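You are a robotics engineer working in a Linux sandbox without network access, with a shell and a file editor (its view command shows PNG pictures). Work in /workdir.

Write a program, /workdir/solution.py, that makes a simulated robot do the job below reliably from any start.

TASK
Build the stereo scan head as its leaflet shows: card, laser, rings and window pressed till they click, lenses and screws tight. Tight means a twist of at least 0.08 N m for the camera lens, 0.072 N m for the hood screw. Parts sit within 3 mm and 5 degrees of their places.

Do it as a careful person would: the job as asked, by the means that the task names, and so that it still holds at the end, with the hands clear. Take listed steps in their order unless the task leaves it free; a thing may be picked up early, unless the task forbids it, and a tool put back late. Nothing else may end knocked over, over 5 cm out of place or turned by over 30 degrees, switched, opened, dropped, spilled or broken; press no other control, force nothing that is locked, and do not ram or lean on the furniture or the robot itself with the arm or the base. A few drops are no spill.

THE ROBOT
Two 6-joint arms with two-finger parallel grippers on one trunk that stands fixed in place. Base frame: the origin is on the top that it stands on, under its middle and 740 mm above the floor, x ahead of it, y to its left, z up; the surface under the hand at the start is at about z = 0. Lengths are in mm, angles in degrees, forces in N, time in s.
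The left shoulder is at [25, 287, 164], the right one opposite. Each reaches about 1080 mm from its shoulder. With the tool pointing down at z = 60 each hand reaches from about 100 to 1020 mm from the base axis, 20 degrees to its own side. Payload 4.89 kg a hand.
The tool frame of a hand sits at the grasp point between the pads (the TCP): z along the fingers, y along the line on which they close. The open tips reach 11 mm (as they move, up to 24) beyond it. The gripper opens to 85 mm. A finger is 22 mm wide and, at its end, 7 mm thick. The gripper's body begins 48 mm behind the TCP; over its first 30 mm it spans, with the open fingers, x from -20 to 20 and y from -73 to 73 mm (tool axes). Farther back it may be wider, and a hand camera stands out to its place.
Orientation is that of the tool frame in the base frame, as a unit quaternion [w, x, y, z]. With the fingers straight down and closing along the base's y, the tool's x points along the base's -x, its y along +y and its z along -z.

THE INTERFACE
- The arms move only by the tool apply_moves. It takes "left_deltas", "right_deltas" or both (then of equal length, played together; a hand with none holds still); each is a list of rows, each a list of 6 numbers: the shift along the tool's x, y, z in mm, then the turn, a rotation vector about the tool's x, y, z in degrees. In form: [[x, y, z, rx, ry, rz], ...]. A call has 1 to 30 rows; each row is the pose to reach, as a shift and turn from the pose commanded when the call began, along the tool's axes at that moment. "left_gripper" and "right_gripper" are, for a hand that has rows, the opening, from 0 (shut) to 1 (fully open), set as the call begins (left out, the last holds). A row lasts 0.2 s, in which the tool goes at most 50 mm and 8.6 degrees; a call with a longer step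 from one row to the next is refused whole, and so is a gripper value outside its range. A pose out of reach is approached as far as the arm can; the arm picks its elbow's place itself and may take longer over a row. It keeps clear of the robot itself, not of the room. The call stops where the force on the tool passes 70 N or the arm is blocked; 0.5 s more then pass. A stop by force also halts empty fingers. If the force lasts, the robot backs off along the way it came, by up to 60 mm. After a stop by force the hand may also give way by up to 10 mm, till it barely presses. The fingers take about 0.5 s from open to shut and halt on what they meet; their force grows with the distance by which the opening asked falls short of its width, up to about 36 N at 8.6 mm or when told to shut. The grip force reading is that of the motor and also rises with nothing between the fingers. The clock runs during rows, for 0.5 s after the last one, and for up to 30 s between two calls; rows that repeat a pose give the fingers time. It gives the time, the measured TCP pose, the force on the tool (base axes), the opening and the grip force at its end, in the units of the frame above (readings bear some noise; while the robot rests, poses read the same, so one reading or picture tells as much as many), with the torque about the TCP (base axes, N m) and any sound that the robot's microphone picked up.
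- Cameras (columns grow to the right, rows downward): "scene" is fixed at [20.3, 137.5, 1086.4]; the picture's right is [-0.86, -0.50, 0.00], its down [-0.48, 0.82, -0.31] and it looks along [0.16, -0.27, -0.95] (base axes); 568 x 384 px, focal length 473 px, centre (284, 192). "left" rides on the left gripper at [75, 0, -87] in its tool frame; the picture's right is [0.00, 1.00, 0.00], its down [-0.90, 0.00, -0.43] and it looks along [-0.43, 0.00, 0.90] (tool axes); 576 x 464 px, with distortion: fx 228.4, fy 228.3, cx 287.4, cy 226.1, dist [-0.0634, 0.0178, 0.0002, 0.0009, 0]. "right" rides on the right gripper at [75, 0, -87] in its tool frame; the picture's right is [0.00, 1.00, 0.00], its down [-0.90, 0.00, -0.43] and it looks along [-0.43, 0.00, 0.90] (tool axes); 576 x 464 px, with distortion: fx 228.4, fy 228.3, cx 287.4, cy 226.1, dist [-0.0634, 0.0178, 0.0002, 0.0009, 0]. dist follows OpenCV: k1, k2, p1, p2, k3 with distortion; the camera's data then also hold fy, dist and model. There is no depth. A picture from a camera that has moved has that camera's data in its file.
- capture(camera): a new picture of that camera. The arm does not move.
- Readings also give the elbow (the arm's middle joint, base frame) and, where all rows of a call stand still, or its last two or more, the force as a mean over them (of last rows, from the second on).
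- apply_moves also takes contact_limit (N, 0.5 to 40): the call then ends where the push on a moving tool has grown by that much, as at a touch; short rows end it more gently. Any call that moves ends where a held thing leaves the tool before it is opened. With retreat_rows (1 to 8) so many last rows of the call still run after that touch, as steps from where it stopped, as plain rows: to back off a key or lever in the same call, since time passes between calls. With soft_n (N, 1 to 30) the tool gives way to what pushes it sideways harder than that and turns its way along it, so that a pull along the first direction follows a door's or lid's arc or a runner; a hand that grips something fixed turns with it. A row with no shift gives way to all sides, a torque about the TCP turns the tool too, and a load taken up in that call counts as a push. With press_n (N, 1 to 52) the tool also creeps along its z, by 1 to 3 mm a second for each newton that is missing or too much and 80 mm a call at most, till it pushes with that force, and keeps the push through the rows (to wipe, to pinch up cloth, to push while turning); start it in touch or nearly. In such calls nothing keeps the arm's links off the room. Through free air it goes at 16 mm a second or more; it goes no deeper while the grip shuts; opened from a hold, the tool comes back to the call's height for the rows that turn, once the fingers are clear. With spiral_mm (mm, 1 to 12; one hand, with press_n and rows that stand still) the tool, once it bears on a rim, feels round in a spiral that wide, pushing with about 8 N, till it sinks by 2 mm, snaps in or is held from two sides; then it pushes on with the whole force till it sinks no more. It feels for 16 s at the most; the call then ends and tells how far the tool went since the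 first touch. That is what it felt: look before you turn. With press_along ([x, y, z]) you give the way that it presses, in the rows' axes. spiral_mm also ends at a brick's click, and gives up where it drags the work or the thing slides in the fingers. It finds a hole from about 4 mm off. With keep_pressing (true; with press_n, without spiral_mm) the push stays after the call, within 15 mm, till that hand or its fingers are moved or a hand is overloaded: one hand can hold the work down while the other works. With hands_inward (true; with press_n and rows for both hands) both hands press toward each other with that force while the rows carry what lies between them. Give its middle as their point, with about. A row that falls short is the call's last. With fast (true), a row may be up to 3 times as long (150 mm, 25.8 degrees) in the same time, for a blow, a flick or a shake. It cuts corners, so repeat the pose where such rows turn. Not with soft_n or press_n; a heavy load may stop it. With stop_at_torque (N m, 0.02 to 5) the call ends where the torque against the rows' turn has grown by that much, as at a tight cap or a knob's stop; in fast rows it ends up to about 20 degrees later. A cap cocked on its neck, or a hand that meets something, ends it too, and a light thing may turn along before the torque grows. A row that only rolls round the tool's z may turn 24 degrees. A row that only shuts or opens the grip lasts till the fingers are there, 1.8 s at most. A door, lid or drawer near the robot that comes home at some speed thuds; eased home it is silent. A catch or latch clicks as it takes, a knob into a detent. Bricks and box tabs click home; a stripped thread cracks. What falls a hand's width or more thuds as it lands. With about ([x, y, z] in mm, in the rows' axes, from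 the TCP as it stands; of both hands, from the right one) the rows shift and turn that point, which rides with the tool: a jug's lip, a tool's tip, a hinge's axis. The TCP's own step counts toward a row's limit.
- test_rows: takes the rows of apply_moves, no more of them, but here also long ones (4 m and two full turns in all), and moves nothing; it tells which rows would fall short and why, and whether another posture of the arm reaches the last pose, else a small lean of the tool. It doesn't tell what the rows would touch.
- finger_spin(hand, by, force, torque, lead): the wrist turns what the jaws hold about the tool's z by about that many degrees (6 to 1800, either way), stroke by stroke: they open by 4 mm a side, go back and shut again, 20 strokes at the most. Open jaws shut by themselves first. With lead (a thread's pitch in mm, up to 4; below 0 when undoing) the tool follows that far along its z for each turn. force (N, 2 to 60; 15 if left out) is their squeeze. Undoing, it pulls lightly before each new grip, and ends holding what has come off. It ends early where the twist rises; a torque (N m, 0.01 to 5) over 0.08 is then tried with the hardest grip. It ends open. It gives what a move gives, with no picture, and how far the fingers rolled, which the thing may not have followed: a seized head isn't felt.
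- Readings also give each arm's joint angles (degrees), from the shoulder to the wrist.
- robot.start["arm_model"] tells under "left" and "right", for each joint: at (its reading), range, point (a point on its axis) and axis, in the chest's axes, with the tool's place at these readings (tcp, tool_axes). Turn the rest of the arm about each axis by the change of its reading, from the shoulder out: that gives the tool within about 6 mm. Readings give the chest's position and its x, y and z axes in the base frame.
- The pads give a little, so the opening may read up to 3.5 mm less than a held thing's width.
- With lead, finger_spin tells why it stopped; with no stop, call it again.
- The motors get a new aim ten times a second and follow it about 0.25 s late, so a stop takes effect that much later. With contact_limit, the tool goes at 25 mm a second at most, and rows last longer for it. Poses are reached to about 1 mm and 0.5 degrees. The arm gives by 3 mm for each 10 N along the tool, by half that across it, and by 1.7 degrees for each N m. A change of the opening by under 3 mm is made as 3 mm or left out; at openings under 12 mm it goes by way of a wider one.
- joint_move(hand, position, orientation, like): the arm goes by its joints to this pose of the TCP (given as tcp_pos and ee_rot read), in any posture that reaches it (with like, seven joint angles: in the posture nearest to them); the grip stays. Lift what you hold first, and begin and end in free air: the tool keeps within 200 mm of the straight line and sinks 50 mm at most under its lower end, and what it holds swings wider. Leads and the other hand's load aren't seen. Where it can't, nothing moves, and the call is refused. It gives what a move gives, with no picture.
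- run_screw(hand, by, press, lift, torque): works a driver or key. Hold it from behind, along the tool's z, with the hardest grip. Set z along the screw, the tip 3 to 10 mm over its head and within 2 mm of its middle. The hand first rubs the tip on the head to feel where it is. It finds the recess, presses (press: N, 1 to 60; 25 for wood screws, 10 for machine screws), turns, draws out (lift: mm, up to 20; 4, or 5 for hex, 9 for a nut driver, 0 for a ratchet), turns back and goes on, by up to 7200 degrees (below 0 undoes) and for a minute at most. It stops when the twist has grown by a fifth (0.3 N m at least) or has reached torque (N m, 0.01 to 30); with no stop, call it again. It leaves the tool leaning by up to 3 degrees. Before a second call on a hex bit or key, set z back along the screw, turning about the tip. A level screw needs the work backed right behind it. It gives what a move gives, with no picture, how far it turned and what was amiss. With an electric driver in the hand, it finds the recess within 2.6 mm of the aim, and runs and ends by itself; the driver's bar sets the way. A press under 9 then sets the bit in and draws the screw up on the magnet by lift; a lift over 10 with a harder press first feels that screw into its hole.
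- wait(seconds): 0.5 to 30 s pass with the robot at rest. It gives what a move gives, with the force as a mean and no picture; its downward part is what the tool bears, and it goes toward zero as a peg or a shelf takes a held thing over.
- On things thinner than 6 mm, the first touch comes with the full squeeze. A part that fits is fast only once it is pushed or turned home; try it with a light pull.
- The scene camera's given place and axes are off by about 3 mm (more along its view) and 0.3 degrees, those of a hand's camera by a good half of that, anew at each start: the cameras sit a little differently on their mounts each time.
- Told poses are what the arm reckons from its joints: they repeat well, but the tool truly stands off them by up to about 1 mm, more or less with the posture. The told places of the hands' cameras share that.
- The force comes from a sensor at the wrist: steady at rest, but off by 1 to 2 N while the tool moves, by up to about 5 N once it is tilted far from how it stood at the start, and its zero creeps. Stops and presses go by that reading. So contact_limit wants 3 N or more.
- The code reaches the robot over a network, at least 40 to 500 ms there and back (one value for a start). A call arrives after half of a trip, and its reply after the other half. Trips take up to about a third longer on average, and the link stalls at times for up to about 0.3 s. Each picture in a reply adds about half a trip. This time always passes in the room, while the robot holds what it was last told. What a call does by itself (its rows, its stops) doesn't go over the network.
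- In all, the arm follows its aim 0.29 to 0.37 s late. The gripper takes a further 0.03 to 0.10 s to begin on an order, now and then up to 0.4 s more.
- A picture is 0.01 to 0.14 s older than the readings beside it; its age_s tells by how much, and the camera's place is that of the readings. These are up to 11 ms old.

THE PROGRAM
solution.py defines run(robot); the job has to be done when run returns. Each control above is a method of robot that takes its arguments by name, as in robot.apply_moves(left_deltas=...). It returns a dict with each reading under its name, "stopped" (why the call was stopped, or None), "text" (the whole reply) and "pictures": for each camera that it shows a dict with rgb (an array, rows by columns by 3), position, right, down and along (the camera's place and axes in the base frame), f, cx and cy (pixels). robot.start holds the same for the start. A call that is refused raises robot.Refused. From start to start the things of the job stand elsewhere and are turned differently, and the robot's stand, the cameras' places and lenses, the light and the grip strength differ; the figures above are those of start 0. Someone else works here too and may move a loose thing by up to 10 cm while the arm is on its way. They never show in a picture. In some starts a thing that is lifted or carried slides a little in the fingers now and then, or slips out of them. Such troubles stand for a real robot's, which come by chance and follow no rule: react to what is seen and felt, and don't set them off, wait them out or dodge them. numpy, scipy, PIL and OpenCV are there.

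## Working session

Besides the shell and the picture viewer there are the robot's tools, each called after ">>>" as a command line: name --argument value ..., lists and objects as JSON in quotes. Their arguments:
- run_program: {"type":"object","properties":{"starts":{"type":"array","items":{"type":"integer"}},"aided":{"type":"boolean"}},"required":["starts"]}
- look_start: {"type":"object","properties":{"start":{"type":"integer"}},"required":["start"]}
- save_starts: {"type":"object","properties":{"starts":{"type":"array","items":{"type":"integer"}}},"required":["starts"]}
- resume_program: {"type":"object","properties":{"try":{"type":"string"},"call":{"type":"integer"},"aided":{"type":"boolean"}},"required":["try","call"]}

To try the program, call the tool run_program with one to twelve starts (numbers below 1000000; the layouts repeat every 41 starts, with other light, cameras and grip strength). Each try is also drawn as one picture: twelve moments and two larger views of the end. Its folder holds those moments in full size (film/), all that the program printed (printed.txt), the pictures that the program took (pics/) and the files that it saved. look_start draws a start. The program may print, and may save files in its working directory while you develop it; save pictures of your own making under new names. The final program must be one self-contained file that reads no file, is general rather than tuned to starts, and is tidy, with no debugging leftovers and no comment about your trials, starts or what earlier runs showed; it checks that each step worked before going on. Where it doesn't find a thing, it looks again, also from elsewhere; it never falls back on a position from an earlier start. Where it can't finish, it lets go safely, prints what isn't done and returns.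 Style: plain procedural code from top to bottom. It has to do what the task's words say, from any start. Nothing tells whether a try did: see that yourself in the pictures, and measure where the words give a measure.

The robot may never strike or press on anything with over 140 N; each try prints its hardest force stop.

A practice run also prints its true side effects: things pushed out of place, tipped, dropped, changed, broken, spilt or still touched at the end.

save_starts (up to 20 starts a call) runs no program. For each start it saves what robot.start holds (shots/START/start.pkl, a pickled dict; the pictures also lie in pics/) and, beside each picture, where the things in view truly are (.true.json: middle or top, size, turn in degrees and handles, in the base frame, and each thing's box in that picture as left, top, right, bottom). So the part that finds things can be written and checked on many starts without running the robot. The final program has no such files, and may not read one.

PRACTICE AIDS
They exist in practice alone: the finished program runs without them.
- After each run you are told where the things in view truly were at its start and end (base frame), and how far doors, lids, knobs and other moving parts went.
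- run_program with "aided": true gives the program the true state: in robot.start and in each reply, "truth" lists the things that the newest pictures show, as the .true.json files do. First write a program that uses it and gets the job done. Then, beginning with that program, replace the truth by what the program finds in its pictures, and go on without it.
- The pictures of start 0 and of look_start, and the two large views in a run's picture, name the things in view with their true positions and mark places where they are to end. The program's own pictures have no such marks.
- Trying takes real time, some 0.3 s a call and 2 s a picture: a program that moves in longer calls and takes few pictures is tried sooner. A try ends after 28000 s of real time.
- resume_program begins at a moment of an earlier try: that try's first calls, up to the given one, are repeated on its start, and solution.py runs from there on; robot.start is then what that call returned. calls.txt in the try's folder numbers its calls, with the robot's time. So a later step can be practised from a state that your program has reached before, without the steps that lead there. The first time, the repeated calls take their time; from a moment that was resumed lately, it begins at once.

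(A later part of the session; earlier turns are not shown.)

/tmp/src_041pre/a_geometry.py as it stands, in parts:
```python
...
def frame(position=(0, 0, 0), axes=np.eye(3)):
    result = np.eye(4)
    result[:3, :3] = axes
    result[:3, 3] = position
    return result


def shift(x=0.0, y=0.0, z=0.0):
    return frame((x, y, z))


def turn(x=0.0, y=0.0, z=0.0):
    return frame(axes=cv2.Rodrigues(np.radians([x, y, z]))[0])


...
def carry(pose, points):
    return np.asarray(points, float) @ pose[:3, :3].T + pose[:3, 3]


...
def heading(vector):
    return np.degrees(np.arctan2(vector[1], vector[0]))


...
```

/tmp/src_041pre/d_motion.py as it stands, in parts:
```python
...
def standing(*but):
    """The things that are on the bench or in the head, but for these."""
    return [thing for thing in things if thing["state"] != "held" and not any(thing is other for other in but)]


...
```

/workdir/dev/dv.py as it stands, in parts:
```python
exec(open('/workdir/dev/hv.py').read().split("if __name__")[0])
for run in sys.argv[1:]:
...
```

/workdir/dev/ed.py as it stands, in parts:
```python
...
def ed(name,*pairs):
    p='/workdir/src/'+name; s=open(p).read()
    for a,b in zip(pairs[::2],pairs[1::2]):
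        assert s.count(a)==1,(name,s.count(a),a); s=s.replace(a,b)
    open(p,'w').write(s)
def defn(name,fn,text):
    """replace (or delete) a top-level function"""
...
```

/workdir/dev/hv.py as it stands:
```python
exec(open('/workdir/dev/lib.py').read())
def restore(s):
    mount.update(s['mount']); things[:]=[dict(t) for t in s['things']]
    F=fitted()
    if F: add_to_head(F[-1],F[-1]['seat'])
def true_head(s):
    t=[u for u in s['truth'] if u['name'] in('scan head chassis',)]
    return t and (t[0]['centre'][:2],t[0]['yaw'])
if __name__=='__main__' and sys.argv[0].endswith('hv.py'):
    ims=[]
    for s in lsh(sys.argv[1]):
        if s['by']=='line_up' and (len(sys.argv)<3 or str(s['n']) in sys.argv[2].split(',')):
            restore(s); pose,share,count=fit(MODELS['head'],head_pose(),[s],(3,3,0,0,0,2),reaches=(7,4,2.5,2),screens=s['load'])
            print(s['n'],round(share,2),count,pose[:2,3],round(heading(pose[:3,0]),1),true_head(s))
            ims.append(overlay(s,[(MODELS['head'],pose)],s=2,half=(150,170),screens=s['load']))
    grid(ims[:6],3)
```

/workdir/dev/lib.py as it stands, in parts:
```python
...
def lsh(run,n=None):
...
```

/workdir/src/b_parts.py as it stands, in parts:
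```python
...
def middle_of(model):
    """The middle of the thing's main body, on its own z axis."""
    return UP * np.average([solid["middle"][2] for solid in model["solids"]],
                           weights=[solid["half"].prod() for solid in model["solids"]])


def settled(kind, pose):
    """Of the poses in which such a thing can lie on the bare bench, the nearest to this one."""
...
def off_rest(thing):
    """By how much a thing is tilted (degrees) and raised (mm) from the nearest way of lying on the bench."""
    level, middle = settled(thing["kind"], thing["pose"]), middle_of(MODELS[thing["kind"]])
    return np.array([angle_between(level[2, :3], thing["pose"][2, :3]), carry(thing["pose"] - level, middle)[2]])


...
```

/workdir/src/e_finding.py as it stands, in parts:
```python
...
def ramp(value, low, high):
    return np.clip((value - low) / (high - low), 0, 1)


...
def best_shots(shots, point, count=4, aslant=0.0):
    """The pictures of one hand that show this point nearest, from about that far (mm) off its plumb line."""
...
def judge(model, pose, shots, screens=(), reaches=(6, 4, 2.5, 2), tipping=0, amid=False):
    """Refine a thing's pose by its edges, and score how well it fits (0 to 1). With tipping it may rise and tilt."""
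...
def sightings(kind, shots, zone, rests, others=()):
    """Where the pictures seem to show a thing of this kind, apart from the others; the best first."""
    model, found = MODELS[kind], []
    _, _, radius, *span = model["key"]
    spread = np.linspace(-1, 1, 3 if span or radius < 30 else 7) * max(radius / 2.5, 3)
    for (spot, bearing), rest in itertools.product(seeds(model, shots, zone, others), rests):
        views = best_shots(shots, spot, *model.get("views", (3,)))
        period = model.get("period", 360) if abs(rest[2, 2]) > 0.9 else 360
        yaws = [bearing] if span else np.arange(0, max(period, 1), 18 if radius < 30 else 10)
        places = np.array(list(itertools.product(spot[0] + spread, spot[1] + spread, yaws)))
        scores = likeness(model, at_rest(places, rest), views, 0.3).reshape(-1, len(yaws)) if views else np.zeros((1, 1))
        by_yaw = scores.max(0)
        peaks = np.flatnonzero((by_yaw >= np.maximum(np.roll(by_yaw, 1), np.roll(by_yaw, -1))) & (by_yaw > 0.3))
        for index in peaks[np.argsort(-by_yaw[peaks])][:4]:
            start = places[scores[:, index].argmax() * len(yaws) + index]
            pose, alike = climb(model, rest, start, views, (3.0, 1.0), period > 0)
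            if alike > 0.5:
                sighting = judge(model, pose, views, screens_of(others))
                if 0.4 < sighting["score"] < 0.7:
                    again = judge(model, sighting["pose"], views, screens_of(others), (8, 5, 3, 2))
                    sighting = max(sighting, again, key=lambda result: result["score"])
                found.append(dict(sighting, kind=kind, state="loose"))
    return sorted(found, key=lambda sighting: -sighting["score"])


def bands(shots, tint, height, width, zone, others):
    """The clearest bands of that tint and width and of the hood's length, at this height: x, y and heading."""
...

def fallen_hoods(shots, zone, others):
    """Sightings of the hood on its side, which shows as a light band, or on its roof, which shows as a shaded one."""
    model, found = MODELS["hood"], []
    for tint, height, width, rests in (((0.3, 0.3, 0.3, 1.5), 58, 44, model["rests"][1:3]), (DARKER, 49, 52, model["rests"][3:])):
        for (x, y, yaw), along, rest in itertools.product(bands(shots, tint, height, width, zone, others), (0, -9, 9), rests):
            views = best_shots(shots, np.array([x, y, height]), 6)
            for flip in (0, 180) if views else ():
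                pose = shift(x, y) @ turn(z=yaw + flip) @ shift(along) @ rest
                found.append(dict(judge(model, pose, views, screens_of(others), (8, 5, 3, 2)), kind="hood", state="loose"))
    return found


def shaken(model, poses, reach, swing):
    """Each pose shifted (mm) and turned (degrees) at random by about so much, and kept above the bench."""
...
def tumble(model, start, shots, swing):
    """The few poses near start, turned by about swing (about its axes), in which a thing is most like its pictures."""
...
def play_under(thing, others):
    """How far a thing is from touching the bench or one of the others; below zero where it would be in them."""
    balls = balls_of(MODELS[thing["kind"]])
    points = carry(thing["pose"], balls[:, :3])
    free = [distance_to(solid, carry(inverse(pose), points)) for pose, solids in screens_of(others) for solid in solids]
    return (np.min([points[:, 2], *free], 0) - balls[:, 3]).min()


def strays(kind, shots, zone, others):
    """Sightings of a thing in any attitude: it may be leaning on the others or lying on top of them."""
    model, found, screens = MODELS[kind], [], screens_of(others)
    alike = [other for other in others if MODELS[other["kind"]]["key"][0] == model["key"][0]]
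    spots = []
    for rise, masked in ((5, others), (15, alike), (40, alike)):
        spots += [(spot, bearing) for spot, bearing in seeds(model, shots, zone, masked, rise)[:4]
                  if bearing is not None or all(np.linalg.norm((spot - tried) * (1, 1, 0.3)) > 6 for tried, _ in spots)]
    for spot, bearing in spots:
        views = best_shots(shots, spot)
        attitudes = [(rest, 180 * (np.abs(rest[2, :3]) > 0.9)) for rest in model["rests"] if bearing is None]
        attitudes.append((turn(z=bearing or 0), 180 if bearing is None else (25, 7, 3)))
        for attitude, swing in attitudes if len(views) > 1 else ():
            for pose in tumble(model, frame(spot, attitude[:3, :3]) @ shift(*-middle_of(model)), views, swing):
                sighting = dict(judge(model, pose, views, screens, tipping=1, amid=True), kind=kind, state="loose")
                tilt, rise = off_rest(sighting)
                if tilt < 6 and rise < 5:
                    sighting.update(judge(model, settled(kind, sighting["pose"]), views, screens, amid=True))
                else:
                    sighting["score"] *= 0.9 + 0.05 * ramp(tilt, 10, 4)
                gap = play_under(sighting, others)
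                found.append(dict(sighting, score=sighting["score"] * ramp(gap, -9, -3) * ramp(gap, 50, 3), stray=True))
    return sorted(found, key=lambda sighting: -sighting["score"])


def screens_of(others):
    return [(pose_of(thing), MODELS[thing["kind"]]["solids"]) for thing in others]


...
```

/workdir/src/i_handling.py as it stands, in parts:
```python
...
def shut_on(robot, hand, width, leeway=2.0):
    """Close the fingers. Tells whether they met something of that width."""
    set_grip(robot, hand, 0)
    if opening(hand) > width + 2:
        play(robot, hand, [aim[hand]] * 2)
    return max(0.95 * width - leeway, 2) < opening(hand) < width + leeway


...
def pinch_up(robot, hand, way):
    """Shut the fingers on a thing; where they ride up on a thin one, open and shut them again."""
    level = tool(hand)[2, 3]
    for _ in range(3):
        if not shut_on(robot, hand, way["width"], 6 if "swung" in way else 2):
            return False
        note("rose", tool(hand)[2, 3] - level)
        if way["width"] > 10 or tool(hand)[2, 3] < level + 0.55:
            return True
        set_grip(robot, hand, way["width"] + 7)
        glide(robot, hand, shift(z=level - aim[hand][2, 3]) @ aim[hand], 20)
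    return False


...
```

```bash
cd /workdir; for d in runs/041_*; do echo -n "$d: "; grep -h "RESULT" $d/log.txt | cut -c11-90 | tr '\n' ';'; echo; done; for s in 14 15; do echo "=== $s"; dev/sm 041_start$s 'touch|rose|> probe' 125 | awk '/INJECT hood/{p=1} p{print} /RESULT hood/{exit}' | head -40; done
```

```text
runs/041_start10:  module True; hood True; screw True;
runs/041_start14:  module True; hood False; screw True;
runs/041_start15:  sink False; module True; hood False; screw True;
runs/041_start16:  module True; hood True; screw True;
runs/041_start18:  module True; hood True; screw True;
runs/041_start2:  module True; hood True; screw True;
runs/041_start4:  module True; hood True; screw True;
runs/041_start8:  module True; hood True; screw True;
=== 14
 > INJECT hood [ 400.73 -134.97 155.11] 56
 > TROUBLE the hood slipped out of the right hand
 TRUE hood [281.0, -85.0, 31.0] t 176
 TRUE hood [281.0, -85.0, 31.0] t 176 e[-4 2 -6] t180
 TRUE hood [281.0, -85.0, 31.0] t 176
 TRUE hood [281.0, -85.0, 31.0] t 176
 > head 1.02 1 3196 [ 0. -0.25 0. 0. 0. 0.01]
 TRUE hood [281.0, -85.0, 31.0] t 176
 TRUE hood [281.0, -85.0, 31.0] t 176
 > head 1.03 1 2365 [-0.14 0.02 0. 0. 0. 0. ]
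 TRUE hood [281.0, -85.0, 31.0] t 176
 TRUE hood [281.0, -85.0, 31.0] t 176
 > RESULT hood False
=== 15
 > INJECT hood [329.5 5.07 190.52] 53
 > TROUBLE the hood slipped out of the right hand
 > head 0.6 1 1778 [ 0.03 -0.48 0. 0. 0. 0.12]
 TRUE hood [237.0, -31.0, 33.0] t 174
 TRUE hood [237.0, -31.0, 33.0] t 174
 > head 0.63 13 2841 [ 1.2 -1.87 0. 0. 0. 0.28]
 TRUE hood [237.0, -31.0, 33.0] t 174
 TRUE module [-3.0, -87.0, 18.0] t 180
 TRUE module [264.0, -111.0, 24.0] t 0
 TRUE sink [-68.0, 8.0, 13.0] t 90
 TRUE hood [237.0, -31.0, 33.0] t 174
 TRUE module [-3.0, -87.0, 18.0] t 180 e[0 2 0] t180
 TRUE module [264.0, -111.0, 24.0] t 0 e[-267 26 -6] t180
 TRUE sink [-68.0, 8.0, 13.0] t 90 e[488 356 4] t0
 > head 0.62 13 2568 [ 0.22 -0.22 0. 0. 0. 0.03]
 TRUE hood [237.0, -31.0, 33.0] t 174
 TRUE module [-3.0, -87.0, 18.0] t 180 e[1 2 0] t180
 TRUE module [264.0, -111.0, 24.0] t 0 e[-266 26 -6] t180
 TRUE sink [-68.0, 8.0, 13.0] t 90
 TRUE hood [237.0, -31.0, 33.0] t 174
 TRUE sink [-68.0, 8.0, 13.0] t 90
 > RESULT hood False
```

```bash
cd /workdir; python3 - <<'E'
exec(open('dev/ed.py').read())
ed('e_finding.py','''            for pose in tumble(model, frame(spot, attitude[:3, :3]) @ shift(*-middle_of(model)), views, swing):
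                sighting = dict(judge(model, pose, views, screens, tipping=1, amid=True), kind=kind, state="loose")
                tilt, rise = off_rest(sighting)
                if tilt < 6 and rise < 5:
                    sighting.update(judge(model, settled(kind, sighting["pose"]), views, screens, amid=True))
                else:
                    sighting["score"] *= 0.9 + 0.05 * ramp(tilt, 10, 4)
                gap = play_under(sighting, others)
                found.append(dict(sighting, score=sighting["score"] * ramp(gap, -9, -3) * ramp(gap, 50, 3), stray=True))
''','''            poses = tumble(model, frame(spot, attitude[:3, :3]) @ shift(*-middle_of(model)), views, swing)
            found += [stray_at(kind, pose, views, others) for pose in poses]
''','''def strays(kind, shots, zone, others):''','''def stray_at(kind, pose, shots, others, reaches=(6, 4, 2.5, 2)):
    """The sighting of a thing near this pose, where it may be raised and tilted if something can bear it."""
    model, screens = MODELS[kind], screens_of(others)
    sighting = dict(judge(model, pose, shots, screens, reaches, tipping=1, amid=True), kind=kind, state="loose")
    tilt, rise = off_rest(sighting)
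    if tilt < (3 if kind == "hood" else 6) and rise < 5:
        sighting.update(judge(model, settled(kind, sighting["pose"]), shots, screens, amid=True))
    else:
        sighting["score"] *= 0.9 + 0.05 * ramp(tilt, 10, 4)
    gap = play_under(sighting, others)
    return dict(sighting, score=sighting["score"] * ramp(gap, -9, -3) * ramp(gap, 50, 3), stray=True)


def strays(kind, shots, zone, others):''',
'''    model, found, screens = MODELS[kind], [], screens_of(others)
    alike =''','''    model, found = MODELS[kind], []
    alike =''')
defn('e_finding.py','fallen_hoods','''
def fallen_hoods(shots, zone, others):
    """Sightings of the hood on its side, which shows as a light band, or on its roof, which shows as a shaded one."""
    model, found = MODELS["hood"], []
    for tint, height, width, rests in (((0.3, 0.3, 0.3, 1.5), 58, 44, model["rests"][1:3]), (DARKER, 49, 52, model["rests"][3:])):
        for rise in (0, 9):
            for (x, y, yaw), along in itertools.product(bands(shots, tint, height + rise, width, zone, others), (0, -9, 9)):
                views = best_shots(shots, np.array([x, y, height]), 6)
                for rest, flip in itertools.product(rests, (0, 180)) if views else ():
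                    pose = shift(x, y, rise) @ turn(z=yaw + flip) @ shift(along) @ rest
                    found.append(stray_at("hood", pose, views, others, (10, 8, 5, 3, 2)))
    return found
''')
E
cat > /tmp/t.py <<'E'
exec(open('/workdir/dev/hv.py').read().split("if __name__")[0])
def note(*a): pass
def test(run,S,near=False):
    restore(S[-1]); things[:]=[t for t in things if t['kind']!='hood']
    T=[u for s in S for u in s['truth'] if 'hood' in u['name'] and 'screw' not in u['name']][-1]
    c=T['centre']; zone=BENCH if len(S)>6 else (c[0]-240,c[0]+240,c[1]-240,c[1]+240); t=time.time()
    F=sorted(fallen_hoods(S,zone,standing()),key=lambda f:-f['score'])
    print(run,len(S),T['centre'],T['yaw'],T['tilt'],round(time.time()-t,1))
    for f in F[:3]: print('   ',round(f['score'],2),round(f['alike'],2),round(f['share'],2),carry(f['pose'],(0,0,24.6)).round(),round(heading(f['pose'][:3,0])),f['pose'][2,:3].round(2),round(play_under(f,standing()),1))
for run in ('041_start14','041_start15','040_start8','040_start14','040_start15','041_start4'):
    L=open(f'/workdir/runs/{run}/log.txt').read(); L=L[L.index('INJECT hood'):]
    ns=[int(x) for x in re.findall(r'#(\d+) snap \w+ by look_round',L)[:3]]
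    test(run,lsh(run,ns))
    ns=[int(x) for x in re.findall(r'#(\d+) snap \w+ by survey',L)[:26]]
    if ns and run[2]=='1': test(run,[s for s in lsh(run,ns) if s['tool'][2,2]<-0.95])
E
python3 /tmp/t.py
```

```text
041_start14 3 [281.0, -85.0, 31.0] 78.0 176 12.1
    0.75 0.85 0.81 [279. -83.  28.] 78 [ 0.07 -0.01 -1.  ] -3.3
    0.74 0.84 0.81 [279. -83.  28.] -102 [-0.07  0.01 -1.  ] -3.3
    0.73 0.85 0.81 [279. -83.  28.] 78 [ 0.07 -0.01 -1.  ] -3.4
041_start14 22 [281.0, -85.0, 31.0] 78.0 176 20.1
    0.81 0.87 0.84 [279. -85.  31.] 78 [ 0.08 -0.03 -1.  ] 0.3
    0.81 0.87 0.84 [279. -85.  31.] 78 [ 0.08 -0.03 -1.  ] 0.2
    0.81 0.87 0.84 [279. -85.  31.] 78 [ 0.08 -0.03 -1.  ] 0.2
041_start15 3 [237.0, -31.0, 33.0] 146.0 174 13.2
    0.66 0.65 0.78 [238. -29.  33.] 146 [-0.11  0.06 -0.99] -0.4
    0.59 0.65 0.63 [244. -33.  34.] 146 [-0.11  0.06 -0.99] -0.3
    0.59 0.69 0.58 [259. -44.  36.] -34 [ 0.11 -0.06 -0.99] -1.2
041_start15 22 [237.0, -31.0, 33.0] 146.0 174 17.6
    0.47 0.88 0.31 [ 463. -492.   42.] 3 [0.07 0.99 0.14] 3.5
    0.47 0.84 0.34 [ 455. -490.   45.] 2 [0.09 0.98 0.19] 4.4
    0.46 0.81 0.32 [ 294. -479.   30.] 179 [ 0.    0.92 -0.39] -1.6
040_start8 3 [178.0, -80.0, 25.0] -111.0 180 12.8
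    0.32 0.9 0.13 [180. 144.  40.] 176 [-0.09  1.   -0.04] 1.1
    0.32 0.88 0.13 [174. 144.  40.] 176 [-0.09  1.   -0.04] 0.8
    0.31 0.89 0.12 [164. 143.  38.] 177 [-0.06  0.99 -0.1 ] 1.8
040_start14 3 [311.0, -101.0, 25.0] 57.0 180 11.2
    0.84 0.9 0.78 [ 310. -101.   25.] 57 [ 0.  0. -1.] 0.0
    0.84 0.9 0.78 [ 310. -101.   25.] 57 [ 0.  0. -1.] -0.0
    0.84 0.9 0.78 [ 310. -101.   25.] 57 [ 0.  0. -1.] 0.0
040_start15 3 [467.0, 88.0, 29.0] 92.0 90 10.7
    0.57 0.96 0.4 [469.  82.  35.] 93 [0.03 0.99 0.11] -3.0
    0.57 0.94 0.4 [469.  82.  35.] -87 [-0.03 -0.99  0.11] -3.0
    0.53 0.94 0.37 [462. 166.  40.] -89 [ 0.   -0.99  0.13] -3.2
041_start4 3 [377.0, -58.0, 25.0] -92.0 0 11.6
    0.48 0.96 0.37 [377. -36.  41.] -92 [-0.02 -0.99 -0.16] 8.3
    0.48 0.95 0.37 [377. -36.  41.] 88 [ 0.02  0.99 -0.16] 8.2
    0.47 0.87 0.39 [377. -48.  40.] 88 [ 0.02  0.99 -0.15] 8.0
041_start4 22 [265.0, -53.0, 31.0] -90.0 0 16.2
    0.54 0.89 0.4 [ 454. -492.   36.] 0 [0.03 0.99 0.14] 1.9
    0.52 0.56 0.6 [ 288. -488.   32.] -180 [-0.01 -0.95  0.31] -1.5
    0.52 0.59 0.56 [ 276. -488.   32.] 180 [ 0.   -0.95  0.32] -1.5
```

```bash
cd /workdir; python3 - <<'E'
exec(open('dev/ed.py').read())
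defn('e_finding.py','fallen_hoods','''
def fallen_hoods(shots, zone, others):
    """Sightings of the hood on its side, where it shows as a light band, or on its roof, as a shaded one."""
    model, found = MODELS["hood"], []
    sides, roof = model["rests"][1:3], model["rests"][3:]
    for tint, height, width, rests in (((0.3, 0.3, 0.3, 1.5), 58, 44, sides), (DARKER, 49, 52, roof), (DARKER, 58, 52, roof)):
        for (x, y, yaw), along in itertools.product(bands(shots, tint, height, width, zone, others), (0, -9, 9)):
            views = best_shots(shots, np.array([x, y, height]), 6)
            for rest, flip in itertools.product(rests, (0, 180)) if views else ():
                pose = shift(x, y) @ turn(z=yaw + flip) @ shift(along) @ rest
                found.append(dict(judge(model, pose, views, screens_of(others), (8, 5, 3, 2)), kind="hood", state="loose"))
                if rests is roof:
                    found.append(stray_at("hood", shift(z=height - 49) @ pose, views, others, (10, 8, 5, 3, 2)))
    return found
''')
E
python3 /tmp/t.py
```

```text
041_start14 3 [281.0, -85.0, 31.0] 78.0 176 10.3
    0.75 0.85 0.81 [279. -83.  28.] 78 [ 0.07 -0.01 -1.  ] -3.3
    0.74 0.84 0.81 [279. -83.  28.] -102 [-0.07  0.01 -1.  ] -3.3
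    0.73 0.85 0.81 [279. -83.  28.] 78 [ 0.07 -0.01 -1.  ] -3.4
041_start14 22 [281.0, -85.0, 31.0] 78.0 176 18.1
    0.81 0.87 0.84 [279. -85.  31.] 78 [ 0.08 -0.03 -1.  ] 0.3
    0.81 0.87 0.84 [279. -85.  31.] 78 [ 0.08 -0.03 -1.  ] 0.2
    0.81 0.87 0.84 [279. -85.  31.] 78 [ 0.08 -0.03 -1.  ] 0.2
041_start15 3 [237.0, -31.0, 33.0] 146.0 174 12.6
    0.66 0.65 0.78 [238. -29.  33.] 146 [-0.11  0.06 -0.99] -0.4
    0.59 0.65 0.63 [244. -33.  34.] 146 [-0.11  0.06 -0.99] -0.3
    0.59 0.69 0.58 [259. -44.  36.] -34 [ 0.11 -0.06 -0.99] -1.2
041_start15 22 [237.0, -31.0, 33.0] 146.0 174 19.7
    0.47 0.85 0.26 [ 556. -134.   29.] 90 [0. 1. 0.] 0.0
    0.47 0.92 0.24 [ 556. -154.   29.] 91 [0. 1. 0.] 0.0
    0.46 0.81 0.26 [ 556. -134.   29.] -90 [ 0. -1.  0.] -0.0
040_start8 3 [178.0, -80.0, 25.0] -111.0 180 13.2
    0.8 0.8 0.8 [178. -80.  25.] 69 [ 0.  0. -1.] -20.4
    0.79 0.8 0.79 [178. -80.  25.] 69 [ 0.  0. -1.] -20.5
    0.77 0.74 0.8 [178. -80.  25.] -111 [ 0.  0. -1.] -20.4
040_start14 3 [311.0, -101.0, 25.0] 57.0 180 10.3
    0.84 0.9 0.78 [ 310. -101.   25.] 57 [ 0.  0. -1.] 0.0
    0.84 0.9 0.78 [ 310. -101.   25.] 57 [ 0.  0. -1.] 0.0
    0.84 0.9 0.78 [ 310. -101.   25.] 57 [ 0.  0. -1.] -0.0
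040_start15 3 [467.0, 88.0, 29.0] 92.0 90 12.6
    0.64 0.96 0.42 [473.  88.  29.] 92 [0. 1. 0.] -3.1
    0.64 0.96 0.42 [473.  88.  29.] -88 [ 0. -1.  0.] -3.1
    0.63 0.97 0.41 [473.  90.  29.] -88 [ 0. -1.  0.] -3.0
041_start4 3 [377.0, -58.0, 25.0] -92.0 0 11.0
    0.48 0.91 0.25 [392. 133.  29.] 0 [ 0. -1.  0.] -12.7
    0.47 0.88 0.25 [371. 133.  29.] 180 [0. 1. 0.] -11.8
    0.47 0.89 0.25 [380. 133.  29.] 0 [ 0. -1.  0.] -14.8
041_start4 22 [265.0, -53.0, 31.0] -90.0 0 16.5
    0.4 0.93 0.2 [ 516. -147.   35.] 86 [-0.08 -0.03 -1.  ] 3.6
    0.39 0.94 0.16 [609. 180.  25.] 75 [ 0.  0. -1.] 0.0
    0.38 0.89 0.16 [609. 180.  25.] -105 [ 0.  0. -1.] -0.0
```

```bash
cd /workdir; for s in 4 8 10; do echo "=== $s"; dev/sm 041_start$s 'touch|> probe|> head|TRUE screw' 100 | awk '/RESULT hood/{p=1} p{print}' | head -44; done
```

```text
=== 4
 > RESULT hood True
===== 3 screw 158
 > way screw right 30.79 False 20 0.0
 > close screw [0.85 0.4 0.88 0.65 0.65 0.64 0.42 0.34] 0.94 [-0.07 0.87 -0.64 -0.42 0. 0.05]
 > short -0.28 [ 0.43 -0.01 0.28 -0.06 -0.1 -0.1 ]
 > rose 0.0
 > handover [-0.14 0.18 -0.02 0.11 0.01 -0.01]
 > INJECT screw [325.02 -59.12 113.46] 0
 > TROUBLE the screw slipped out of the left hand
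 > way screw left 33.56 False 20 40.0
 > close screw [0.82 0.82] 0.75 [0.02 0.48 0. 0. 0. 0. ]
 > short -0.15 [-0.38 -0.63 -0.13 0.29 -0.11 -0.34]
 > rose -0.1
 > handover [-0.25 -0.42 0.41 -0.18 -0.04 0.05]
 > TROUBLE the screw slipped out of the right hand
 > way screw left 25.92 False 20 0.0
 > close screw [0.77 0.36 0.76 0.55 0.4 0.17] 0.79 [-0.07 -0.42 -0.64 2.1 -0. -0.23]
 > short 0.02 [ 0.34 -0.03 -0.02 0.11 0.04 -0.15]
 > rose 0.0
 > TROUBLE the screw slipped out of the left hand
 > way screw left 29.14 False 20 0.0
 > close screw [0.75 0.7 0.77 0.7 0.69 0.3 ] 0.93 [ 0.04 0.32 0.34 -1.98 0. 0.21]
 > short -0.28 [ 0.56 0.41 0.28 0.15 -0.07 0.08]
 > TROUBLE the left hand missed the screw
 > way screw left 31.38 False 25 45.0
 > close screw [0.14 0.17 0.73 0.46] 0.92 [ 0.08 -4.9 0.73 11.89 0. -1.29]
 > way screw left 19.5 False 20 0.0
 > close screw [0.8 0.62 0.79 0.64 0.55 0.33] 0.92 [-0.02 0.29 -0.14 0.42 -0. -0.05]
 > short 0.22 [-0.19 -0.04 -0.22 -0.17 0.19 0.17]
 > rose 0.0
 > TROUBLE the screw slipped out of the left hand
 > way screw left 18.87 False 20 0.0
 > close screw [0.78 0.7 0.82 0.67 0.4 0.33] 0.92 [ 0.08 1.08 0.74 0.81 -0. -0.09]
 > short -0.18 [-0.05 -0.38 0.18 0.11 0.03 0.06]
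 > rose 0.0
 > handover [ 0.6 0.22 -0.37 0.1 0.2 0.15]
 TRUE held screw [ 0. -0.3 0.5] tilt 0 believed 0.1
 > fitted screw 0.0
 > RESULT screw True
=== 8
 > RESULT hood True
===== 3 screw 158
 > way screw right 33.51 False 20 0.0
 > close screw [0.79 0.68 0.79 0.75 0.4 0.33] 0.92 [ 0.19 0.61 1.76 0.76 0. -0.08]
 > short -0.18 [ 0.17 0. 0.18 -0.1 -0.05 0.04]
 > rose 0.0
 > handover [ 0.23 -0.09 -0.64 -0.03 0.28 -0.17]
 > INJECT screw [382.79 24.76 123.19] 0
 > TROUBLE the screw slipped out of the left hand
 > way screw right 31.87 False 20 0.0
 > close screw [0.82 0.47 0.82 0.82 0.69 0.69 0.44 0.09] 0.93 [ 0.04 0.15 0.35 0.64 -0. -0.07]
 > short -0.38 [-0.23 0.27 0.38 -0.06 -0.1 -0.11]
 > rose 0.5
 > TROUBLE the screw slipped out of the right hand
 > way screw left 31.14 False 20 0.0
 > close screw [0.73 0.47 0.67 0.49 0.49 0.47] 0.88 [-0.04 -0.4 -0.35 -2.36 0. 0.26]
 > short -0.18 [ 0.16 0.32 0.18 -0.14 0.08 0.03]
 > rose 0.5
 > TROUBLE the screw slipped out of the left hand
 > way screw right 33.3 False 20 0.0
 > close screw [0.85 0.7 0.83 0.82 0.72 0.69 0.37 0.35 0.11] 0.93 [ 0.27 -0.16 1. -1.18 -0.99 0.17]
 > short -0.18 [ 0.16 -0.18 0.18 0.1 -0.06 -0.08]
 > rose 0.0
 > handover [ 0.22 -0.06 0.19 -0.16 0.23 -0.01]
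 TRUE held screw [0.5 0.1 0.7] tilt 0 believed 0.3
 > fitted screw 0.0
 > RESULT screw True
=== 10
 > RESULT hood True
===== 3 screw 155
 > way screw right 7.92 False 20 20.0
 > close screw [0.74 0.73 0.74 0.73 0.7 0.45 0.41 0.15 0.13] 0.78 [ 0.26 -0.52 2.39 0.87 0. -0.09]
 > short -0.17 [ 0.47 -1.12 0.01 0.07 0.02 0.15]
 > rose 1.4
 > rose 0.3
 > TROUBLE the screw slipped out of the right hand
 > way screw right 6.47 False 20 20.0
 > close screw [0.71 0.73 0.74 0.42 0.42 0.16] 0.77 [-0.2 0.55 1.81 2. 1.68 -0.28]
 > way screw right 3.08 False 20 40.0
 > close screw [0.88 0.39 0.89 0.89 0.66 0.63 0.63 0.39 0.36] 0.95 [ 0.3 -0.85 -2.91 -1.58 -1.32 0.2
 > short -0.25 [-0.65 0.1 -0.22 -0.21 -0.07 0.09]
 > rose -0.1
 > handover [ 0.57 0.37 0.18 -0.03 -0.08 0.15]
 > INJECT screw [ 357.11 -192.03 110. ] 0
 > TROUBLE the screw slipped out of the left hand
 > way screw right 33.54 False 25 45.0
 > close screw [0.8 0.38 0.85 0.54 0.21] 0.82 [-0.84 -0.19 -2.32 -0.33 0.57 0.07]
 > short -0.39 [-0.29 -0.75 0.27 0.12 -0.04 0.01]
 > rose 0.2
 TRUE held screw [-0.2 -0.5 -1.5] tilt 2 believed 0.2
 > fitted screw 0.0
 > RESULT screw True
```

```bash
cd /workdir; cat > dev/sl.py <<'E'
import re,glob,sys
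rows=[]
for d in sorted(sum([glob.glob('/workdir/runs/'+p+'*') for p in sys.argv[1:]],[])):
    try: L=open(d+'/log.txt').read().splitlines()
    except: continue
    cur=None
    for i,l in enumerate(L):
        if '> way ' in l: p=l.split(); way=(p[2],p[3],p[6],p[7]); cur=None
        if '> short' in l: sh=l.split('short')[1].strip()
        if '> rose' in l:
            w=re.search(r' w([\d.]+)',L[i-1]); rose=float(l.split()[-1]); res='ok'; n=0
            for m in L[i+1:]:
                if m.startswith('#'): n+=1
                if '> rose' in m and n<5: res=None; break
                if 'INJECT' in m or '> handover' in m or '> touch' in m or '> way' in m: break
                if 'TROUBLE' in m: res=m.split('TROUBLE')[1][:32]+f' after {n}'; break
            if res and way[0]=='screw': rows.append((rose,d.split('/')[-1],way[1:],w and w.group(1),sh,res))
import collections
for lo,hi in ((-9,0.05),(0.05,0.25),(0.25,0.45),(0.45,9)):
    R=[r for r in rows if lo<=r[0]<hi]; print(lo,hi,len(R),sum(r[-1]!='ok' for r in R))
for r in sorted(rows):
    if r[-1]!='ok': print(*r)
E
python3 dev/sl.py 036 037 038 039 040 041
```

```text
-9 0.05 46 6
0.05 0.25 30 1
0.25 0.45 11 2
0.45 9 4 3
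0.0 040_start12 ('left', '20', '0.0') 4.0 0.12 [ 0.17  0.01 -0.12  0.1   0.13  0.32]  the screw slipped out of the le after 5
0.0 040_start14 ('left', '20', '0.0') 4.0 -0.38 [-0.09 -0.58  0.38  0.    0.    0.23]  the screw slipped out of the le after 4
0.0 040_start19 ('right', '20', '40.0') 4.0 -0.05 [ 0.12  0.24  0.17 -0.06 -0.13 -0.21]  the screw slipped out of the ri after 2
0.0 041_start15 ('right', '16.69', '6.36') 8.8 0.25 [-0.28 -0.33 -0.22 -0.03 -0.07  0.06]  the screw slipped out of the ri after 2
0.0 041_start4 ('left', '20', '0.0') 4.1 0.02 [ 0.34 -0.03 -0.02  0.11  0.04 -0.15]  the screw slipped out of the le after 2
0.0 041_start4 ('left', '20', '0.0') 4.1 0.22 [-0.19 -0.04 -0.22 -0.17  0.19  0.17]  the screw slipped out of the le after 2
0.1 039_start52 ('left', '20', '0.0') 3.6 0.02 [ 0.9  -0.33 -0.02  0.23 -0.03 -0.25]  the screw slipped out of the le after 4
0.3 040_start8 ('right', '20', '0.0') 4.0 -0.08 [-0.03 -0.1   0.08  0.25 -0.03  0.1 ]  the screw slipped out of the ri after 2
0.3 041_start10 ('right', '20', '20.0') 3.6 -0.17 [ 0.47 -1.12  0.01  0.07  0.02  0.15]  the screw slipped out of the ri after 2
0.5 040_start18 ('left', '20', '0.0') 4.0 0.22 [ 0.4   0.02 -0.22  0.05  0.1  -0.12]  the screw slipped out of the le after 2
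0.5 041_start8 ('left', '20', '0.0') 4.0 -0.18 [ 0.16  0.32  0.18 -0.14  0.08  0.03]  the screw slipped out of the le after 2
0.5 041_start8 ('right', '20', '0.0') 4.0 -0.38 [-0.23  0.27  0.38 -0.06 -0.1  -0.11]  the screw slipped out of the ri after 2
```

```bash
cd /workdir; python3 - <<'E'
exec(open('dev/ed.py').read())
ed('i_handling.py','''    for _ in range(3):
        if not shut_on(robot, hand, way["width"], 6''','''    for allowed in (0.25, 0.25, 0.55):
        if not shut_on(robot, hand, way["width"], 6''','< level + 0.55:','< level + allowed:')
E
cat dev/header.txt; awk 'length>125{print FILENAME":"FNR": "length}' src/*.py | tr '\n' ' '; awk 'length>120' src/*.py | wc -l; cat src/f_clutter.py
```

```text
"""Builds the stereo scan head as its leaflet shows.

The hand cameras look the bench over, and each part is found by its colours and edges. Then, step by step,
a part is picked up (passed from hand to hand if it lies on its side), felt into its seat, pressed till it
clicks or screwed tight with the fingers, and checked by touch.
"""
src/b_parts.py:105: 131 src/b_parts.py:109: 128 src/c_vision.py:8: 148 src/e_finding.py:55: 135 src/e_finding.py:97: 127 src/e_finding.py:118: 127 src/e_finding.py:179: 128 src/e_finding.py:217: 126 src/e_finding.py:231: 126 src/e_finding.py:330: 136 src/g_survey.py:7: 126 src/g_survey.py:21: 133 src/g_survey.py:92: 132 src/h_grips.py:14: 130 src/h_grips.py:231: 127 src/i_handling.py:27: 144 src/i_handling.py:64: 132 src/i_handling.py:93: 128 src/i_handling.py:156: 134 src/j_fitting.py:208: 127 src/k_job.py:46: 130 42


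# ---------------------------------------------------------------- everything else on the bench

CELL, CORNER, CELLS = 6.0, np.array([-150.0, -960.0, 0.0]), (180, 320, 70)


def depth_points(first, second):
    """Points on textured surfaces above the bench, from two pictures taken side by side."""
    baseline = camera(second)[:3, 3] - camera(first)[:3, 3]
    if baseline @ camera(first)[:3, 0] < 0:
        return depth_points(second, first)
    right = unit(baseline)
    down = unit(np.cross(camera(first)[:3, 2], right))
    rows, columns = np.mgrid[-235:125, -390:310]
    ways = np.stack([columns / 228, rows / 228, np.ones(rows.shape)], -1) @ [right, down, np.cross(right, down)]
    views, usable = [], []
    for shot in (first, second):
        pixels = project(shot, camera(shot)[:3, 3] + 100 * ways)
        views.append(np.uint8(np.clip(200 * sample(shot["layers"], pixels)[..., :3], 0, 255)))
        usable.append(cv2.erode(sample(unhidden(shot), pixels), np.ones((7, 7))) > 0.5)
    matcher = cv2.StereoSGBM_create(0, 80, 5, 500, 2400, 1, 31, 12, 60, 1)
    disparity = matcher.compute(*views) / 16
    partner = np.take_along_axis(usable[1], np.clip(columns + 390 - disparity.astype(int), 0, 699), 1)
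    texture = np.abs(cv2.Sobel(views[0], cv2.CV_32F, 1, 0)).max(2) > 40
    good = usable[0] & partner & texture & (disparity > 14)
    points = camera(first)[:3, 3] + ways[good] * (228 * np.linalg.norm(baseline) / disparity[good, None])
    points, eye = points[points[:, 2] > 13], camera(first)[:3, 3]
    for centres, radii in first["arms"]:
        for centre, radius in zip(centres[0], radii):
            points = points[np.linalg.norm(points - centre, axis=1) > radius + 25]
            if radius > 45:     # the smooth links give false depths
                points = points[np.linalg.norm(np.cross(unit(points - eye), centre - eye), axis=1) > radius]
    swept = np.hypot(points[:, 0] - SHOULDER[0], np.abs(points[:, 1]) + SHOULDER[1]) < 245
    return points[~swept | (points[:, 2] < 78)]


def map_clutter():
    """Turn the points that belong to no known thing into a field of distances."""
    points = bench["points"]
    for pose, solids in screens_of(standing()) + [(np.eye(4), TRUNK)]:
        for solid in solids:
            points = points[distance_to(solid, carry(inverse(pose), points)) > 14]
    bench["points"] = points
    cells = np.floor((points - CORNER) / CELL).astype(int)
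    counts = np.zeros(CELLS, np.float32)
    np.add.at(counts, tuple(cells[((cells >= 0) & (cells < CELLS)).all(1)].T), 1)
    firm = (counts > 0) & (ndimage.uniform_filter(counts, 3) > 0.9)
    patches = ndimage.label(firm.any(2), np.ones((3, 3)))[0]
    area, tall = (np.bincount(patches.ravel(), firm[..., low:].any(2).ravel()) for low in (0, 8))
    firm &= ((area > 30) | (tall > 2))[patches][..., None]      # small low patches are mismatched shadows
    squares = np.stack([cv2.distanceTransform(np.uint8(~firm[..., level:].any(2)), cv2.DIST_L2, 0).clip(0, 40) ** 2
                        for level in range(CELLS[2])])
    for level in range(CELLS[2] - 1, 0, -1):
        squares[level] = (squares[:level + 1] + np.arange(level, -1, -1, np.float32)[:, None, None] ** 2).min(0)
    bench["clutter"] = np.moveaxis(CELL * (np.sqrt(squares) - 0.5), 0, 2)


def clutter_distance(points):
    cells = np.moveaxis((points - CORNER) / CELL - 0.5, -1, 0)
    return ndimage.map_coordinates(bench["clutter"], cells, order=1, mode="constant", cval=200)
```

```bash
cd /workdir; awk 'length>120 && $0 !~ /^ *note\(/{print FILENAME":"FNR":"$0}' src/*.py | sed 's/^src\///'
```

```text
b_parts.py:78:        "rests": [shift(), *[shift(z=29) @ turn(x=roll) @ shift(z=-HOOD_TOP / 2) for roll in (90, -90)], toppled(BOSS_TOP)],
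b_parts.py:97:        "rests": [lying(10, 19), shift(), toppled(41.8)], "key": ("blue", 10, 13), "body": "blue", "count": 1, "period": 0},
b_parts.py:105:        "rests": [lying(3.6, 15, 83.8), shift(), toppled(26)], "key": ("steel", 3.5, 6), "body": "steel", "count": 2, "period": 0},
b_parts.py:109:        "rests": [lying(13.2, 23, 87), shift(), toppled(41)], "key": ("dark", 13, 13), "body": "dark", "count": 2, "period": 0},
b_parts.py:113:        "rests": [shift(), toppled(11.8), lying(26, 5.9)], "key": ("dark", 8, 26), "body": "dark", "count": 2, "period": 0},
b_parts.py:117:        "rests": [shift(), lying(13, 7.7), toppled(15.4)], "key": ("blue", 9, 12), "body": "blue", "count": 1, "period": 0},
c_vision.py:8:         "steel": COOLER, "light": COOLER, "slate": COOLER, "grey": (-1.3, -0.34, 0.65, 0), "red": (1.0, -1.0, 0.0, 0), "copper": (0.8, 0, -0.8, 0),
d_motion.py:185:        return all((margins(hand, path[i::4]) >= np.minimum(need[i::4], 14)).all() for i in (2, 0, 1, 3) if len(path) > i)
e_finding.py:5:COLOURS = ("red", "copper", "yellow", "blue", "green", "dark", "hole", "grey", "slate", "steel", "metal", "light", "open")
e_finding.py:55:            level = (normals[:, 2] * np.sign(mark["half"][2]) > 0.9) & (np.abs(skin[:, 2] - mark["middle"][2] - mark["half"][2]) < 0.5)
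e_finding.py:97:            fits[:, halo] = (1 - fits[:, halo]) * (0.5 + 0.5 * np.maximum(sample(colours_of(shot)[-1], pixels[:, halo]), amid))
e_finding.py:118:    """A grid over the zone (x0, x1, y0, y1) at this height, and what a layer of the pictures shows on it beside the others."""
e_finding.py:137:    grid, plan_view = from_above(shots, lambda shot: colours_of(shot)[COLOURS.index(colour)], height, zone, step, others)
e_finding.py:139:    peaks = (inner - outer == cv2.dilate(inner - outer, np.ones((int(2 * radius / step) + 1,) * 2))) & (inner - outer > 0.04)
e_finding.py:179:    spots = [spot for spot in blobs(shots, colour, height + rise, radius, zone, others) if not covered(spot[None], others)][:20]
e_finding.py:196:        scores = likeness(model, at_rest(places, rest), views, 0.3).reshape(-1, len(yaws)) if views else np.zeros((1, 1))
e_finding.py:217:        turned = cv2.warpAffine(plan_view.T, onto[:2, [0, 1, 3]], (size, size), flags=cv2.INTER_LINEAR | cv2.WARP_INVERSE_MAP)
e_finding.py:231:    for tint, height, width, rests in (((0.3, 0.3, 0.3, 1.5), 58, 44, sides), (DARKER, 49, 52, roof), (DARKER, 58, 52, roof)):
e_finding.py:236:                found.append(dict(judge(model, pose, views, screens_of(others), (8, 5, 3, 2)), kind="hood", state="loose"))
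e_finding.py:261:        if all((pose * other)[:3, axes].sum(0).min() < 0.9 or np.abs(pose - other)[:3, 3].max() > 10 for other in leaders):
e_finding.py:330:        total += ramp(facing, 0.25, 0.6) * in_view(shot, points).all() * (np.abs(np.diff(tones)).mean() / (tones.mean() + 0.05) - plain)
e_finding.py:345:        pose = max(twins_of(kind, pose), key=lambda twin: abs(twin[:3, 0] @ last[:3, 0]) + 2 * twin[:3, 2] @ last[:3, 2])
e_finding.py:346:        signs = [mottling(kind, twin, shots) if kind in PATTERNS else len(shots) * judge(MODELS[kind], twin, shots)["share"]
g_survey.py:7:CHECKED_FIRST = {"card": "holder", "screw": "driver"}   # the card may be in the holder; the driver's shaft looks like a screw
g_survey.py:21:            first = fingers_down((x, y, z) + chance.uniform(-scatter, scatter, 3) * (1, 1, 0), 0) @ turn(y=-lean) @ shift(-75, 0, 87)
g_survey.py:118:    things[:] = [thing for thing in things if thing["state"] != "loose" or thing.get("misfit") and not thing.get("astray")]
g_survey.py:142:    for hand, (pull, height, aside) in itertools.product(HANDS, stations + [(0.0, 170, 0), (0.25, 170, 0), (0.5, 190, 0)]):
g_survey.py:145:        merit = len(poses) - 4 * pull - 0.8 * (held[hand] is not None) - np.linalg.norm(tool(hand)[:3, 3] - point) / 2000
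g_survey.py:240:    guesses = [climb(model, shift(), np.array(place[1:]), shots[:3], (3.0, 1.0), True)[0] for place in sorted(best)[-4:]]
h_grips.py:14:CARD_GRIPS = {"chips down": [*[(x, 18.7, 90, 37.4, 4 * (x == 0)) for x in (28, -28, 0)], *[(0, z, 0, 79.5, 2) for z in (10, 27)]],
h_grips.py:39:    """Where the fingers can pinch a thing that lies on the bench: point, heading, width, bite, and how awkward that is."""
h_grips.py:69:    grips = [(pinch(point, yaw, width, lean, bite), width, awkward + (abs(lean) != best) * 3 + abs(abs(lean) - best) / 6)
h_grips.py:188:                ways.append({"merit": merit, "hand": hand, "pose": pose, "width": width, "opening": wide, "swung": swung})
h_grips.py:231:                apart = min(gaps(one[0][:, :one[2]], one[1][:one[2]], two[0][0], two[1])[0] for one, two in (arms, arms[::-1]))
i_handling.py:59:            near = [other for other in ways if other["hand"] == hand and other["merit"] > way["merit"] - 6 * attempt ** 3
i_handling.py:93:    flat = thing["kind"] in ("screw", "card") and abs(thing["pose"][2, 2]) < 0.5 and tilt < 5     # the tips feel for the ground
i_handling.py:156:            free = [distance_to(solid, carry(inverse(place), points)) for place, solids in screens_of(standing()) for solid in solids]
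j_fitting.py:208:    tight, excess = (turn_screw if kind == "screw" else turn_lens)(robot, hand, over, turning_room(hand, kind, seat)[0], thing)
k_job.py:46:        elif off_rest(chassis).max() < 1 and (chassis.get("moved") or within_reach(chassis["pose"]) or not ways_to_take(chassis)):
```

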